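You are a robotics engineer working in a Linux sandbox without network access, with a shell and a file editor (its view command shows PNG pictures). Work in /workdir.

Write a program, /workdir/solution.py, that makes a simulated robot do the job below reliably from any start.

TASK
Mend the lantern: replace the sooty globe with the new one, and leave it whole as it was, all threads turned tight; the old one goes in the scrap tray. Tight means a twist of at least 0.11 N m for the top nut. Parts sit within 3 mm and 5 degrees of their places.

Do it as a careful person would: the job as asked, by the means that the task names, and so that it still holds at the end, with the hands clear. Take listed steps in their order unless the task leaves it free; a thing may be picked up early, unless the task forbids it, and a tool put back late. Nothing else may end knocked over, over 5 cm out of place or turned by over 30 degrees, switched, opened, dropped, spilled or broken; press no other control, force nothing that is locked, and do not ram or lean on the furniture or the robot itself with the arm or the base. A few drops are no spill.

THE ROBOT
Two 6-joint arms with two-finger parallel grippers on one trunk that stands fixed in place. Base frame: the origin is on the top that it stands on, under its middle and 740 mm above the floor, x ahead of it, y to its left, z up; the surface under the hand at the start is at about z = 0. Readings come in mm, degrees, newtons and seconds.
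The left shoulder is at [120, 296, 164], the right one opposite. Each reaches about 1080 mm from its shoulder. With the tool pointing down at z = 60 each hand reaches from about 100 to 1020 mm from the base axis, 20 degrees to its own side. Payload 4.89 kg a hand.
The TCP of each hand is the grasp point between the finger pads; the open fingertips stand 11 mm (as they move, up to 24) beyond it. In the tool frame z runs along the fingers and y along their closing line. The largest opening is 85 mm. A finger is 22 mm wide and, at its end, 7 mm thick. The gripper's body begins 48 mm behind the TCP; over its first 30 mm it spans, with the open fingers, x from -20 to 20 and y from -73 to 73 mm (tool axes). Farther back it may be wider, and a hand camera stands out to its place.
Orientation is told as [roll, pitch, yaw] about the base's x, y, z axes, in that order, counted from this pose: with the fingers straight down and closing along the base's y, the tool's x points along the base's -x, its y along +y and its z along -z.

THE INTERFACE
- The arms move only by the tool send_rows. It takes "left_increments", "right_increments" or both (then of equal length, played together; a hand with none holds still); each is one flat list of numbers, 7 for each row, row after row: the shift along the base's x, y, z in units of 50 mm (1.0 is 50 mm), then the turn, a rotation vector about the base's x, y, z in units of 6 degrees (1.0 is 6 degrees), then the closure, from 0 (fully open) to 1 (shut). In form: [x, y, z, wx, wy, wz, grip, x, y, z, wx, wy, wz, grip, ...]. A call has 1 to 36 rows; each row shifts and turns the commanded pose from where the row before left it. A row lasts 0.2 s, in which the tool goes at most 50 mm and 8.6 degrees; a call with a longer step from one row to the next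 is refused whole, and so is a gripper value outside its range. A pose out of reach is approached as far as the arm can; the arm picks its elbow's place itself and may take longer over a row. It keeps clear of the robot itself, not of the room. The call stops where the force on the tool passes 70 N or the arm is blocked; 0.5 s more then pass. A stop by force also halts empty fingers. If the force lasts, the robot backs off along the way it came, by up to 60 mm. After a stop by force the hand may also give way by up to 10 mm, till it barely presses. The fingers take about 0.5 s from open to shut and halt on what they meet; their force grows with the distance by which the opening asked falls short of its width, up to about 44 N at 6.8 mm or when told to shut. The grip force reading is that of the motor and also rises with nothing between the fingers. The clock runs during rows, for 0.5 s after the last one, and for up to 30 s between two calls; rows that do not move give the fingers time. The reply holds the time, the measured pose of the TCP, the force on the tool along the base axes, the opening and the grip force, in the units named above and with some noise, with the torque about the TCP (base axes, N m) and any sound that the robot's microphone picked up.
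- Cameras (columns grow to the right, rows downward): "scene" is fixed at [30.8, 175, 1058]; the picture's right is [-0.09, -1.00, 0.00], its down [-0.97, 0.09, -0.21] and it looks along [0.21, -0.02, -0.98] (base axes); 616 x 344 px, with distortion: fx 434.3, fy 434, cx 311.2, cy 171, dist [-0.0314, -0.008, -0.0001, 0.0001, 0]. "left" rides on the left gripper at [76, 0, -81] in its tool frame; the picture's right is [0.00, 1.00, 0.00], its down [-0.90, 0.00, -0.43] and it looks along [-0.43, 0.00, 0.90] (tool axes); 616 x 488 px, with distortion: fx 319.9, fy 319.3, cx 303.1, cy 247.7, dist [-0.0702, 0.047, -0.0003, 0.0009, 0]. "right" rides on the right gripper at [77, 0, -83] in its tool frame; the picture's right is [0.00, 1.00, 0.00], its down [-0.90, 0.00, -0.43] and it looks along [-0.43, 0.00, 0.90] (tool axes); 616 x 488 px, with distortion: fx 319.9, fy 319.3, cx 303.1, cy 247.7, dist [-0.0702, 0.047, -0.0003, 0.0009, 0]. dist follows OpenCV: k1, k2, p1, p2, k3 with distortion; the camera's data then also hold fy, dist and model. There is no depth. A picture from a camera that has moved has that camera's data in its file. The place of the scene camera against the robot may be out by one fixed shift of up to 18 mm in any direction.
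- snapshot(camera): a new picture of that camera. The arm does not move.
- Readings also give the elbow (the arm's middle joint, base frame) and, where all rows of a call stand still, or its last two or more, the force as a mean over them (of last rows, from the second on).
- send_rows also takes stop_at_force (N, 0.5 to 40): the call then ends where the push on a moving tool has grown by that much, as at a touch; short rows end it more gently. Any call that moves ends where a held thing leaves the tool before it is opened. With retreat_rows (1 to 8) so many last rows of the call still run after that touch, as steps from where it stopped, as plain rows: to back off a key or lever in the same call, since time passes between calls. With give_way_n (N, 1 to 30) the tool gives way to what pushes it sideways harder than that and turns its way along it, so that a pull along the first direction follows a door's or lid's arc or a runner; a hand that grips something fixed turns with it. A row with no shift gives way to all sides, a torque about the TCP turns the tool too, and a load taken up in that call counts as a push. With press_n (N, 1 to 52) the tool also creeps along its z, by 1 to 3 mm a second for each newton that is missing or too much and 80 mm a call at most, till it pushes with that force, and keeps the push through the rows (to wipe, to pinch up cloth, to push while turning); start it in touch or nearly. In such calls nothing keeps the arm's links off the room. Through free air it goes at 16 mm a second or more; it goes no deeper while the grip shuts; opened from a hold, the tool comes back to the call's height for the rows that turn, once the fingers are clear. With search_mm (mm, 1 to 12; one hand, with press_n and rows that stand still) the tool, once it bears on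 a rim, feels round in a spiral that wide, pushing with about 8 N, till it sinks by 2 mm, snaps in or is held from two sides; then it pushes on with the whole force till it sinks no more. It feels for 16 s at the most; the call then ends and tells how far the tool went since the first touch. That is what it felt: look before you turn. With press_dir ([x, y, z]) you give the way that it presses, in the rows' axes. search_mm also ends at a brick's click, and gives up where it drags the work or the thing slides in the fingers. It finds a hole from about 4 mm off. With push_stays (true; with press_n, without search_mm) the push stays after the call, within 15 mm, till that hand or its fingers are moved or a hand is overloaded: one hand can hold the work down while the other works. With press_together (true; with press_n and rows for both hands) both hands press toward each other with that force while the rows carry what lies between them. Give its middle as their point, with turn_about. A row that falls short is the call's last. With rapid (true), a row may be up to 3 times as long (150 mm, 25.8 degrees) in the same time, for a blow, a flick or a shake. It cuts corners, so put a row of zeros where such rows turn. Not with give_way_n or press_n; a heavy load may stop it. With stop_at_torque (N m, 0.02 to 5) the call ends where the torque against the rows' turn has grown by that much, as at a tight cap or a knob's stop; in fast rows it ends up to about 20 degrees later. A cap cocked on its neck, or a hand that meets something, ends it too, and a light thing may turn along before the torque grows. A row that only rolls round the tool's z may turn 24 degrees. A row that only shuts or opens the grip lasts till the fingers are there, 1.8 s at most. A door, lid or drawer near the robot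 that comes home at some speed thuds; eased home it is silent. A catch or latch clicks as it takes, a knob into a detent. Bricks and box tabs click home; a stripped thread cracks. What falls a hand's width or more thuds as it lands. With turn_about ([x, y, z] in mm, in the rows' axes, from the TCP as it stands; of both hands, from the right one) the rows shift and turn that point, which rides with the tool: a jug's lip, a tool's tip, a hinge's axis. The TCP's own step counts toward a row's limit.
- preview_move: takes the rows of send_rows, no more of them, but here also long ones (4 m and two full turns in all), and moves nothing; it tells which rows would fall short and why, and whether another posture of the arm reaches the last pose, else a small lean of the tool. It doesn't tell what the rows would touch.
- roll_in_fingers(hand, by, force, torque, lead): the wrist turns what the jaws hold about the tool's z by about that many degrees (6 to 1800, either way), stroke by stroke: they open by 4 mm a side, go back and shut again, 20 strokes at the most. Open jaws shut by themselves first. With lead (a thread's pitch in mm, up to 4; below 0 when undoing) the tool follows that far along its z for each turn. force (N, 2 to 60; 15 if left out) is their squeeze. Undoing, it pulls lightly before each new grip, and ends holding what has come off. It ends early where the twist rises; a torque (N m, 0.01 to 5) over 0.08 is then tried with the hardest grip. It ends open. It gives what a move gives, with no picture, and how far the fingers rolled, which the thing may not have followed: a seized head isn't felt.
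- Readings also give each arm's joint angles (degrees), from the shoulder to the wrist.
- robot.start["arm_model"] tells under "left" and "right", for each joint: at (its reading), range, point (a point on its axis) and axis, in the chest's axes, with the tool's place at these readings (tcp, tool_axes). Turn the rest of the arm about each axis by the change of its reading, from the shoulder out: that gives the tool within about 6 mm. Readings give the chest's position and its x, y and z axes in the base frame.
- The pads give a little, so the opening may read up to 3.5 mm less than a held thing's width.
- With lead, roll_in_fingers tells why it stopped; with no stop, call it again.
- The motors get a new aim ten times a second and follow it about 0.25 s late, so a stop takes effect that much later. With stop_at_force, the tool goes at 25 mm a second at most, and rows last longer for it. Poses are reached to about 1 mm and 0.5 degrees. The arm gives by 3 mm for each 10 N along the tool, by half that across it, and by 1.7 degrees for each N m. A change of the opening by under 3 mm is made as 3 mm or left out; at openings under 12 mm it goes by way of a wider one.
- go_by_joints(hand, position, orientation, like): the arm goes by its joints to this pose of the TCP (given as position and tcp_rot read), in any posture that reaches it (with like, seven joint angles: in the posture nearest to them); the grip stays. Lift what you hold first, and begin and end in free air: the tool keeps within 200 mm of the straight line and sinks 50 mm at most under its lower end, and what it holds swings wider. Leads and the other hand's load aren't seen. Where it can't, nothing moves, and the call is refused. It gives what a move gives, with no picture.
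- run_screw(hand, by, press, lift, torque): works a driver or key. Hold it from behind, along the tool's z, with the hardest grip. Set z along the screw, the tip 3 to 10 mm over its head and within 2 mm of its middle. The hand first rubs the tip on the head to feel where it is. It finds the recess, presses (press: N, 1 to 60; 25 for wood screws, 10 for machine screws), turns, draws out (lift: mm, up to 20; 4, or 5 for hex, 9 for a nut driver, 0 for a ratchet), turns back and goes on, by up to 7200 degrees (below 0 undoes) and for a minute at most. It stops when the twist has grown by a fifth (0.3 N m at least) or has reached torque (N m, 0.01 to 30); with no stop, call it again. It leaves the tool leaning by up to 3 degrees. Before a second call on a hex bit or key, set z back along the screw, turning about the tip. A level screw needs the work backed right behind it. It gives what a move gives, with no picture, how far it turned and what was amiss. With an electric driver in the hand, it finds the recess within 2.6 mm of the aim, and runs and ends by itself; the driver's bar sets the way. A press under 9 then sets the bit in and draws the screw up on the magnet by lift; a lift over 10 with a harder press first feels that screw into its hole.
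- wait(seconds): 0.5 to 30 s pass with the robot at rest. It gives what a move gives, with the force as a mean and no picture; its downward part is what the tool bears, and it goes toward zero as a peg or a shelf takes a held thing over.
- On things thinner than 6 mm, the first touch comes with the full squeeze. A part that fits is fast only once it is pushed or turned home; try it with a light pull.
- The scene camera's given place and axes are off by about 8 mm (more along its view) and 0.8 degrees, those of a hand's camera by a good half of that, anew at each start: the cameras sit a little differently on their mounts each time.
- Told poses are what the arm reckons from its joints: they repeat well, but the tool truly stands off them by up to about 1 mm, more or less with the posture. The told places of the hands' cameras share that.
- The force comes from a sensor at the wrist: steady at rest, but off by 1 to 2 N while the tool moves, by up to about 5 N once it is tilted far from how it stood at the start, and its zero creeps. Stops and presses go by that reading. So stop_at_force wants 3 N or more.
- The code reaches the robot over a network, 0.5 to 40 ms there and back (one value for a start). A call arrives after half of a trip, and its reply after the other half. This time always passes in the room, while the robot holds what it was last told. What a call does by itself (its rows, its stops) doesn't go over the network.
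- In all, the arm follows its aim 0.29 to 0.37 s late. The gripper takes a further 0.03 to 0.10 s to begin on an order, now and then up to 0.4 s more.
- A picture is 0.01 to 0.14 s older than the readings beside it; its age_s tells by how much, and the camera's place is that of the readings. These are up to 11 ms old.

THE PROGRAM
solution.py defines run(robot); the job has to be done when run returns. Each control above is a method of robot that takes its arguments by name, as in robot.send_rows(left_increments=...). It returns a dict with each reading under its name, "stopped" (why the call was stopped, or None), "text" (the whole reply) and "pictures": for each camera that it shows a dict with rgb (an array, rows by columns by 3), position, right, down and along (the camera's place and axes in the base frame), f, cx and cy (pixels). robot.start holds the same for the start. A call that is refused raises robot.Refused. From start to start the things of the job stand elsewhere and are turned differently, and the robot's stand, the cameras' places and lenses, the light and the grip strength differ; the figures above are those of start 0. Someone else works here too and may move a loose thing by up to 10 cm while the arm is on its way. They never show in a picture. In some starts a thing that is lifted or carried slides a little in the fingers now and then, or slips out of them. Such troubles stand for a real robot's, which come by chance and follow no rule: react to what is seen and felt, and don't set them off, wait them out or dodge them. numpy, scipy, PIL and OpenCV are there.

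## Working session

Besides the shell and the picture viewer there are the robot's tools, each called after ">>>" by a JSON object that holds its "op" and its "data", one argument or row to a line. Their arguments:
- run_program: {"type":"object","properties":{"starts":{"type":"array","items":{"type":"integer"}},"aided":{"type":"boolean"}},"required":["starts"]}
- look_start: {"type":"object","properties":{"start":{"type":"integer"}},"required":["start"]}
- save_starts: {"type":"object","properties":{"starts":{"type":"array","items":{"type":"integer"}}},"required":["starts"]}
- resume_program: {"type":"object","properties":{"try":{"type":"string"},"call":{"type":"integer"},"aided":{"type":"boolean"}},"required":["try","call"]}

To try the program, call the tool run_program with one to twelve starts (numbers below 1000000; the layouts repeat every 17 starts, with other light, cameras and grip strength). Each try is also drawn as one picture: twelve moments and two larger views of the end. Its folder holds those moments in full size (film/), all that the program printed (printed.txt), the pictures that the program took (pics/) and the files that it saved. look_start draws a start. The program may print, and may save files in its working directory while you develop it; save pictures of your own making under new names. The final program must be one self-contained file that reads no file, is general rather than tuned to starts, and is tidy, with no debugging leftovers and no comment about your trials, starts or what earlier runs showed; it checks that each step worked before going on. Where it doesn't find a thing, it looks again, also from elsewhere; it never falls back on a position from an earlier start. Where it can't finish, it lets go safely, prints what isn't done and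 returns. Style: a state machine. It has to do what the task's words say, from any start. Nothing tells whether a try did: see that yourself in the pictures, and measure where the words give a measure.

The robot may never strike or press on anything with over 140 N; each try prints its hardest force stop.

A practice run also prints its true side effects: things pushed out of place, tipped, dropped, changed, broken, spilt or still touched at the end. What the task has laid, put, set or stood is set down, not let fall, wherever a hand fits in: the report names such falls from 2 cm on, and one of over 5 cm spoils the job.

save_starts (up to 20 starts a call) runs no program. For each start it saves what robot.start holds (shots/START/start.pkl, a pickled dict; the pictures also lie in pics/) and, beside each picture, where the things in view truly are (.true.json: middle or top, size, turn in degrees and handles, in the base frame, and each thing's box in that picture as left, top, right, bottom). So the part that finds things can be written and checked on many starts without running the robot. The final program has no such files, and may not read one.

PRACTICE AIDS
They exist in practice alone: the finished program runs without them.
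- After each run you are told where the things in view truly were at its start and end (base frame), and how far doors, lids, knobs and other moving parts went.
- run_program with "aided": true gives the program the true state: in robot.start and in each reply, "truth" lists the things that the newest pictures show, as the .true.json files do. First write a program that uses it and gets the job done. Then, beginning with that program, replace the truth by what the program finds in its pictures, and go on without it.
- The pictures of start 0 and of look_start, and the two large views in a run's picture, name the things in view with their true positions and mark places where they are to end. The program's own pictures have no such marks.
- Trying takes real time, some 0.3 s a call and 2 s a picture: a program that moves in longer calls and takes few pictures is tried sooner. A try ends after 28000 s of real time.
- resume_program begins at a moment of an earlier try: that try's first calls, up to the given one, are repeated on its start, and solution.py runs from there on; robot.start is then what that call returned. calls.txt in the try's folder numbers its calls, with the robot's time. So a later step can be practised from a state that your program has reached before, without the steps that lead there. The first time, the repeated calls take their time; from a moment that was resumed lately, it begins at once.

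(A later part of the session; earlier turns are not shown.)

```bash
cd /workdir && cat src/70_job.py
```

```text
# ---------------------------------------------------------------------------------------------
# The job

class State(Enum):
    SURVEY = auto()
    PLAN = auto()
    UNSCREW = auto()
    TAKE = auto()
    PARK = auto()
    SCRAP = auto()
    SEAT = auto()
    SCREW = auto()
    TIGHTEN = auto()
    INSPECT = auto()
    RECOVER = auto()
    GIVE_UP = auto()
    DONE = auto()


SURVEYS = [  # rounds of looks: (arm, x, y, backward lean of the tool)
    [(1, 330, -300, 30), (0, 330, 140, 30), (0, 400, 380, 20), (1, 400, -60, 20)],
    [(1, 330, -200, 0), (0, 300, 220, 0), (0, 330, 470, 30), (1, 330, 20, 30)]]
ROD_TOP = TANK.height
HOVER = 245.0          # height of the TCP at which the open hand clears the lantern
PITCH = 1.0
TURNS = 6.0             # about so many take the nut from the rod's end to the hood
FIRM = 0.81             # closure for the hardest grip on the nut
TIGHT = 0.2
MOST_TROUBLES, MOST_STEPS = 8, 120
NUDGES = [reach * heading(angle + 30 * reach) for reach in (1.3, 2.6) for angle in range(0, 360, 60)]


class Job:
    """The state machine.  Each state's method does one step, checks it and names the next state."""

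    def __init__(self, robot):
        self.arms = [Arm(robot, "left"), Arm(robot, "right")]
        self.bench = Bench()
        self.arm, self.part = self.arms[0], None
        self.tight = False
        self.troubles = []

    def run(self):
        state = State.SURVEY
        for _ in range(MOST_STEPS):
            try:
                state = getattr(self, state.name.lower())()
            except (Trouble, self.arm.robot.Refused) as trouble:
                print(f"{state.name.lower()}: {trouble}")
                self.troubles.append(trouble)
                state = State.RECOVER if len(self.troubles) <= MOST_TROUBLES else State.GIVE_UP
            if state is State.DONE:
                return
        self.give_up()

    # States

    def survey(self):
        """Look over the whole table and find everything that stands on it."""
        bench, views = self.bench, []
        for looks in SURVEYS:
            for index, x, y, lean in looks:
                arm = self.use(self.arms[index])
                pose = Pose(np.array([x, y, 400.0]), 0.0, np.array([0.0, lean, 0.0]))
                if arm.can_reach(pose):
                    arm.travel(pose)
                    views.append(arm.look().without([arm.carried()] if arm.load else []))
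            for thing in bench.on_table():
                thing.place = None
            missing = [thing.name for thing in bench.on_table() if not bench.search(thing, views)]
            missing += [] if bench.search_tray(views) else ["scrap tray"]
            if not missing:
                bench.map_table(views)
                return State.PLAN
        raise Trouble("not found: " + ", ".join(missing))

    def plan(self):
        """Choose the part to deal with next, and the arm for it."""
        bench = self.bench
        holder = next((arm for arm in self.arms if arm.load), None)
        if holder is None:
            self.part = self.next_part()
            if self.part is None:
                return State.INSPECT if self.tight else State.TIGHTEN
            self.arm = self.arm_for(self.part)
            screwed = self.part is bench.nut and self.part.where is Where.LANTERN
            return State.UNSCREW if screwed else State.TAKE
        self.arm = self.use(holder)
        goal = self.goal(self.part)
        if goal is None or self.stance(holder, goal) is None:
            return State.PARK
        return {bench.old: State.SCRAP, bench.nut: State.SCREW}.get(self.part, State.SEAT)

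    def unscrew(self):
        """Break the nut loose and turn it, stroke by stroke, until it lifts off."""
        arm, nut = self.arm, self.bench.nut
        low, high = self.sweep(arm, self.grip_place(nut))
        self.close_in(arm, nut, low)
        self.clasp(arm, nut, FIRM)
        self.tight, free = False, arm.twist
        arm.move(arm.aim, press_n=12)
        arm.move(arm.aim.moved(yaw=60), angle=4, press_n=12)
        if abs(arm.twist - free) > 0.12:
            raise Trouble("the nut does not come loose")
        arm.grip(nut.closure)
        turned = 60.0
        while turned < 360 * (TURNS + 3):
            start = arm.aim.yaw
            stopped = arm.move(arm.aim.moved(yaw=high - start), angle=12, press_n=4, stop_at_torque=0.1)
            turned += arm.aim.yaw - start
            if (stopped or turned > 360 * (TURNS - 0.5)) and not self.holds_fast(arm):
                self.lift(arm, nut)
                return State.PLAN
            self.regrip(arm, low, nut.seat + PITCH * min(turned / 360, TURNS))
        raise Trouble("the nut does not come off")

    def take(self):
        arm, part = self.arm, self.part
        self.close_in(arm, part, self.work_yaw(arm, self.grip_place(part), self.bench.bearer(part)))
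        self.clasp(arm, part, part.closure)
        self.lift(arm, part)
        return State.PLAN

    def park(self):
        """Stand the part on a bare spot from which it can go on to its place."""
        arm, bench, goal = self.arm, self.bench, self.goal(self.part)
        arms = [arm] if goal is None else self.arms
        for spot in bench.free_spots(self.part, arms):
            yaws = [self.stance(other, spot + self.part.grip * UP, least=15) for other in arms]
            if None not in yaws:
                yaw = yaws[arms.index(arm)]
                view = self.overlook(self.use(arm), spot, yaw)
                chart = Chart(area_round(spot, self.part.shape.radius + 20), 2.0)
                wood, seen = chart.mark(view, "wood", 0)
                if wood.sum() < 0.97 * seen.sum():
                    raise Trouble("the spot is no longer free")
                self.set_down(arm, spot, yaw, Where.TABLE)
                return State.PLAN
        raise Trouble(f"there is no room for the {self.part.name}")

    def scrap(self):
        """Stand the sooty globe in the middle of the tray."""
        arm, bench = self.arm, self.bench
        for _ in range(4):
            yaw = self.work_yaw(arm, self.goal(self.part))
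            if self.sight_tray(self.overlook(arm, bench.tray, yaw)) < 15:
                self.set_down(arm, at_height(bench.tray, TRAY_FLOOR), yaw, Where.TRAY)
                return State.PLAN
        raise Trouble("the tray does not stay put")

    def seat(self):
        """Lower the new globe or the hood over the rod and onto its seat."""
        arm, part = self.arm, self.part
        self.line_up(arm, self.work_yaw(arm, self.goal(part), self.bench.tank))
        self.slide_down(arm, part.seat)
        self.release(arm, Where.LANTERN)
        arm.go(arm.aim.at(HOVER))
        self.check_seated(arm, part)
        return State.PLAN

    def screw(self):
        """Start the nut on the rod and run it down to the hood."""
        arm, nut = self.arm, self.bench.nut
        low, high = self.sweep(arm, self.goal(nut))
        self.line_up(arm, high)
        if not arm.feel(arm.pose.position[2] - arm.carried().foot[2] + nut.seat, 1.0):
            raise Trouble("the nut does not meet the rod")
        turned = 0.0
        while turned < 360 * (TURNS + 3):
            start = arm.aim.yaw
            near_end = turned + start - low > 360 * (TURNS - 0.7)
            stopped = arm.move(arm.aim.moved(yaw=low - start), angle=6 if near_end else 12,
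                               press_n=4, stop_at_torque=0.08)
            if arm.load:
                if not self.holds_fast(arm):
                    raise Trouble("the nut has not caught the thread")
                arm.load, nut.where = None, Where.LANTERN
            turned += start - arm.aim.yaw
            if stopped:
                arm.let_go()
                arm.go(arm.aim.at(HOVER))
                return State.TIGHTEN
            self.regrip(arm, high, nut.seat + PITCH * max(TURNS - turned / 360, 0))
        raise Trouble("the nut does not come down")

    def tighten(self):
        """Turn the nut on in small steps, bearing down on the lantern, till the twist is enough."""
        nut = self.part = self.bench.nut
        arm = self.arm = self.arm_for(nut)
        low, high = self.sweep(arm, self.grip_place(nut))
        self.close_in(arm, nut, high)
        free = arm.twist
        self.clasp(arm, nut, FIRM)
        arm.move(arm.aim, press_n=12)
        while arm.aim.yaw > low and not self.tight:
            step = 3 if arm.twist - free > 0.06 else 8
            arm.move(arm.aim.moved(yaw=-step), angle=2, press_n=12)
            self.tight = arm.twist - free > TIGHT
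        arm.let_go()
        arm.go(arm.aim.at(HOVER))
        if not self.tight:
            raise Trouble("the nut is not tight yet")
        return State.INSPECT

    def inspect(self):
        """See that the lantern is whole and the sooty globe in the tray, and take the hands away."""
        bench = self.bench
        arm = self.arm_for(bench.nut)
        self.watch(arm, bench.tank, self.work_yaw(arm, self.grip_place(bench.nut), bench.tank))
        arm.go(Pose(at_height(bench.tank.place, HOVER), arm.aim.yaw))
        for part in (bench.hood, bench.nut):
            self.check_seated(arm, part)
        place = at_height(bench.tray, TRAVEL_FLOOR)
        arm = next((arm for arm in self.arms if self.stance(arm, place) is not None), arm)
        view = self.overlook(arm, bench.tray, self.work_yaw(arm, place))
        self.sight_tray(view)
        bench.sight(bench.old, view)
        for arm in self.arms:
            arm.travel(arm.home)
        print("The lantern is mended.")
        return State.DONE

    def recover(self):
        """Free the hands after a step that went wrong, and look at everything afresh."""
        for arm in self.arms:
            if arm.load and not self.has_hold(arm):
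                self.part.where, arm.load = Where.LOST, None
            if not arm.load:
                arm.let_go()
            arm.rise()
        return State.SURVEY

    def give_up(self):
        """Stand down whatever is held, take the hands away and say what is left to do."""
        for arm in self.arms:
            try:
                if arm.load:
                    self.arm = arm
                    self.park()
                arm.let_go()
                arm.travel(arm.home)
            except (Trouble, arm.robot.Refused) as trouble:
                print(f"give_up: {trouble}")
        bench = self.bench
        wanted = {bench.old: Where.TRAY, bench.new: Where.LANTERN, bench.hood: Where.LANTERN, bench.nut: Where.LANTERN}
        undone = [f"the {part.name} is not in its place" for part in wanted if part.where is not wanted[part]]
        undone += [] if self.tight else ["the top nut is not known to be tight"]
        print("Not done: " + "; ".join(undone or ["the last check"]) + ".")
        return State.DONE

    # Planning

    def next_part(self):
        bench = self.bench
        if bench.old.where is not Where.TRAY:
            return next((part for part in (bench.nut, bench.hood) if part.where is Where.LANTERN), bench.old)
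        return next((part for part in (bench.new, bench.hood, bench.nut) if part.where is not Where.LANTERN), None)

    def grip_place(self, part):
        return self.bench.foot(part) + part.grip * UP

    def goal(self, part):
        """Where the TCP has to take the part; None for a part that is only to be put aside."""
        bench = self.bench
        if part is bench.old:
            return at_height(bench.tray, TRAY_FLOOR + part.grip)
        return at_height(bench.tank.place, part.seat + part.grip) if bench.old.where is Where.TRAY else None

    def use(self, arm):
        """Clear the way for this arm."""
        for other in self.arms:
            if other is not arm:
                other.travel(other.home)
        return arm

    def arm_for(self, part):
        """An arm that reaches the part, and if possible its goal too."""
        able, goal = [], self.goal(part)
        for arm in self.arms:
            if self.stance(arm, self.grip_place(part), self.bench.bearer(part)) is not None:
                able.append(arm)
                if goal is None or self.stance(arm, goal, self.bench.tank) is not None:
                    return arm
        if not able:
            raise Trouble(f"the {part.name} is out of reach")
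        return self.use(able[0])

    def stance(self, arm, place, but=None, least=-np.inf):
        """The yaw with most room in which the arm gets its TCP to this place; None if there is none."""
        self.use(arm)
        poses = [Pose(place, arm.bearing(place) + offset) for offset in sorted(range(-150, 151, 15), key=abs)]
        rooms = [min(self.bench.clearance(arm.balls(pose), but), 40.0) for pose in poses]
        tried = []
        for index in np.argsort(-np.array(rooms), kind="stable"):
            yaw = poses[index].yaw
            if rooms[index] >= least and all(abs(yaw - other) > 40 for other in tried):
                if arm.can_reach(poses[index]):
                    return yaw
                tried.append(yaw)
        return None

    def work_yaw(self, arm, place, but=None):
        yaw = self.stance(arm, place, but)
        if yaw is None:
            raise Trouble(f"the {arm.side} hand cannot get there")
        return yaw

    def sweep(self, arm, place, but=None):
        """The widest range of yaws through which the hand can roll at this place."""
        bearing, offsets = arm.bearing(place), range(-150, 151, 30)
        clear = {offset: self.bench.clearance(arm.balls(Pose(place, bearing + offset)), but or self.bench.tank) > 5
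                 for offset in offsets}
        for width in (300, 240, 180, 120):
            for low in sorted(range(-150, 151 - width, 30), key=lambda low: abs(low + width / 2)):
                ends = [Pose(place, bearing + offset) for offset in (low, low + width)]
                if all(clear[offset] for offset in range(low, low + width + 1, 30)) and arm.can_reach(*ends):
                    return ends[0].yaw, ends[1].yaw
        raise Trouble(f"the {arm.side} hand has no room to turn")

    # Looking

    def overlook(self, arm, place, yaw, z=0.0):
        """A view from straight over the place; what the hand holds is checked and left out."""
        ahead = Pose(at_height(place + 55 * heading(yaw), max(z, arm.travel_height())), yaw)
        arm.travel(ahead if arm.can_reach(ahead) else ahead.moved(-55 * heading(yaw)))
        return self.look_past_load(arm)

    def look_past_load(self, arm):
        view = arm.look()
        if not arm.load:
            return view
        doubt = [0.2, 0.2, 5.0, 0.15, 0.15] if self.part is self.bench.nut else [1.0, 1.0, 5.0, 1.0, 1.0]
        body = fit(arm.carried(), [view], np.array(doubt), (20, 14, 9, 5, 3, 2))
        if not self.has_hold(arm):
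            raise Trouble(f"the {self.part.name} has left the fingers")
        if body.support > LIKELY:
            arm.carry(body)
        return view.without([arm.carried()])

    def watch(self, arm, thing, yaw):
        """Get over the thing and find it anew."""
        for _ in range(3):
            if self.bench.sight(thing, self.overlook(arm, thing.place, yaw)) < 25:
                return
        raise Trouble(f"the {thing.name} does not stay put")

    def calibrate(self, arm, thing):
        """Learn how the camera truly sits on the hand, from views all round one thing."""
        bench = self.bench
        views = [self.overlook(arm, thing.place, self.work_yaw(arm, at_height(thing.place, HOVER), thing), 400)]
        if not bench.search(thing, views):
            raise Trouble(f"the {thing.name} is not where it was")
        place = at_height(thing.place, HOVER)
        low, high = self.sweep(arm, place, thing)
        middle, spread = (low + high) / 2, min((high - low) / 2, 120)
        arm.travel(Pose(place, middle))
        for yaw in (middle, middle + spread, middle - spread):
            arm.go(Pose(place, yaw), angle=22)
            views.append(arm.look())
        views = [bench.alone(thing, view) for view in views]
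        body = fit(bench.body(thing), views[:1], spans=(12, 9, 6, 4, 2), calibrate=True)
        body = fit(body, views, spans=(20, 15, 12, 8, 5, 3, 2, 2), calibrate=True)
        singles = [fit(body, [view], spans=(3, 2)) for view in views]
        if any(single.support < LIKELY or apart(single.foot, body.foot) > 1.0 for single in singles):
            arm.mount[:] = 0
            raise Trouble(f"the views of the {thing.name} do not agree")
        thing.place, arm.calibrated = body.foot, True

    def sight_tray(self, view):
        place, score = find_tray(view, area_round(self.bench.tray, 260))
        if score < 0.6:
            raise Trouble("the tray is not where it was")
        shift, self.bench.tray = apart(place, self.bench.tray), place
        return shift

    def check_seated(self, arm, part):
        view = arm.look()
        self.bench.sight(self.bench.tank, view)
        seat = self.bench.foot(part)
        body = fit(Body([(part.shape, 0)], seat), [view], np.array([3.0, 3.0, 3.0, 3.0, 3.0]))
        note("seated", part.name, body.foot - seat, body.lean(), body.support)

    # Handling

    def close_in(self, arm, part, yaw):
        """Bring the open fingers down round the part, looking again at each stage."""
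        bench, thing = self.bench, self.bench.bearer(part)
        self.use(arm)
        if not arm.calibrated:
            self.calibrate(arm, thing)
        top = max(z + shape.height for shape, z in bench.stack(thing)) + thing.place[2]
        for _ in range(4):
            if arm.aim.position[2] > top + 60 or apart(arm.aim.position, thing.place) > 15:
                self.watch(arm, thing, yaw)
                arm.travel(Pose(at_height(thing.place, top + 30), yaw))
            else:
                arm.go(Pose(at_height(thing.place, top + 30), yaw))
            if bench.sight(thing, arm.look()) > 4:
                continue
            grasp = Pose(self.grip_place(part), yaw)
            arm.go(grasp.at(top + 25))
            if not arm.feel(grasp.position[2], 4.0) and bench.sight(thing, arm.look()) < 2:
                arm.settle(Pose(self.grip_place(part), yaw))
                return
            arm.go(arm.aim.at(top + 30))
        raise Trouble(f"the fingers do not get round the {part.name}")

    def has_hold(self, arm):
        return arm.squeeze > 5 and abs(arm.gap - self.part.width) < 4

    def clasp(self, arm, part, closure):
        arm.grip(closure)
        if not self.has_hold(arm):
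            raise Trouble(f"the fingers have missed the {part.name}")

    def lift(self, arm, part):
        """Draw the part up till it is clear of whatever it stood on."""
        on_lantern = part.where is Where.LANTERN
        foot = arm.pose.position - part.grip * UP
        foot[:2] = self.bench.foot(part)[:2]
        arm.carry(Body([(part.shape, 0)], foot))
        part.where = Where.HAND
        if arm.feel(part.grip + (ROD_TOP + 5 if on_lantern else foot[2] + 12), 4.0, force=4.5):
            raise Trouble(f"the {part.name} does not come free")
        self.look_past_load(arm)
        arm.rise()

    def release(self, arm, where):
        self.part.place, self.part.where = arm.carried().foot, where
        arm.let_go()

    def set_down(self, arm, foot, yaw, where):
        part = self.part
        arm.travel(arm.pose_for(foot + 30 * UP, yaw))
        self.look_past_load(arm)
        arm.go(arm.pose_for(foot + 10 * UP, yaw), step=10)
        met = arm.feel(arm.aim.position[2] - 20, 1.5)
        if not met or abs(arm.carried().foot[2] - foot[2]) > 8:
            raise Trouble(f"the {part.name} does not find its footing")
        self.release(arm, where)
        part.place[2] = foot[2]
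        arm.go(arm.aim.at(foot[2] + part.shape.height + 45))
        self.bench.sight(part, arm.look())

    def line_up(self, arm, yaw):
        """Hold the part upright just over the end of the rod."""
        tank = self.bench.tank
        self.watch(arm, tank, yaw)
        arm.travel(arm.pose_for(at_height(tank.place, ROD_TOP + 12), yaw))
        for _ in range(3):
            shift = self.bench.sight(tank, self.look_past_load(arm))
            if shift > 15:
                break
            arm.settle(arm.pose_for(at_height(tank.place, ROD_TOP + 6), yaw))
            if shift < 1.5:
                return
        raise Trouble("the lantern does not stay put")

    def slide_down(self, arm, seat):
        """Lower the part to its seat, trying a little to each side where it catches."""
        line = arm.aim
        for attempt, nudge in enumerate([0] * 3 + NUDGES):
            over = arm.pose.position[2] - arm.carried().foot[2]
            if self.part is not self.bench.hood and arm.aim.position[2] > over + seat + 20:
                arm.feel(over + seat + 12, 5.0)
            met = arm.feel(over + seat - 6, 1.5)
            note("slide", self.part.name, met, arm.carried().foot[2] - seat, arm.force)
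            if not self.has_hold(arm):
                raise Trouble(f"the {self.part.name} has left the fingers")
            if met and arm.carried().foot[2] < seat + 3:
                return
            push = arm.force
            arm.move(arm.aim.moved(4 * UP))
            push = at_height(push - arm.force, 0)
            if attempt < 3:
                nudge = arm.aim.position - line.position + unit(push) * min(np.linalg.norm(push) * 2, 1.2)
            arm.move(line.moved(nudge).at(arm.aim.position[2]))
        raise Trouble(f"the {self.part.name} does not go down to its seat")

    def holds_fast(self, arm):
        """Whether the thread holds the nut against a light pull."""
        z = arm.aim.position[2]
        fast = arm.feel(z + 6, 0.5, force=3.0)
        if fast:
            arm.move(arm.aim.at(z))
        return fast

    def regrip(self, arm, yaw, foot):
        """Let the nut go, roll the hand back and take the nut again at this height."""
        nut = self.bench.nut
        arm.grip(0.3)
        arm.go(Pose(arm.aim.position, yaw, arm.aim.lean), Pose(at_height(self.bench.tank.place, foot + nut.grip), yaw), angle=22)
        self.clasp(arm, nut, nut.closure)


def run(robot):
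    Job(robot).run()
```

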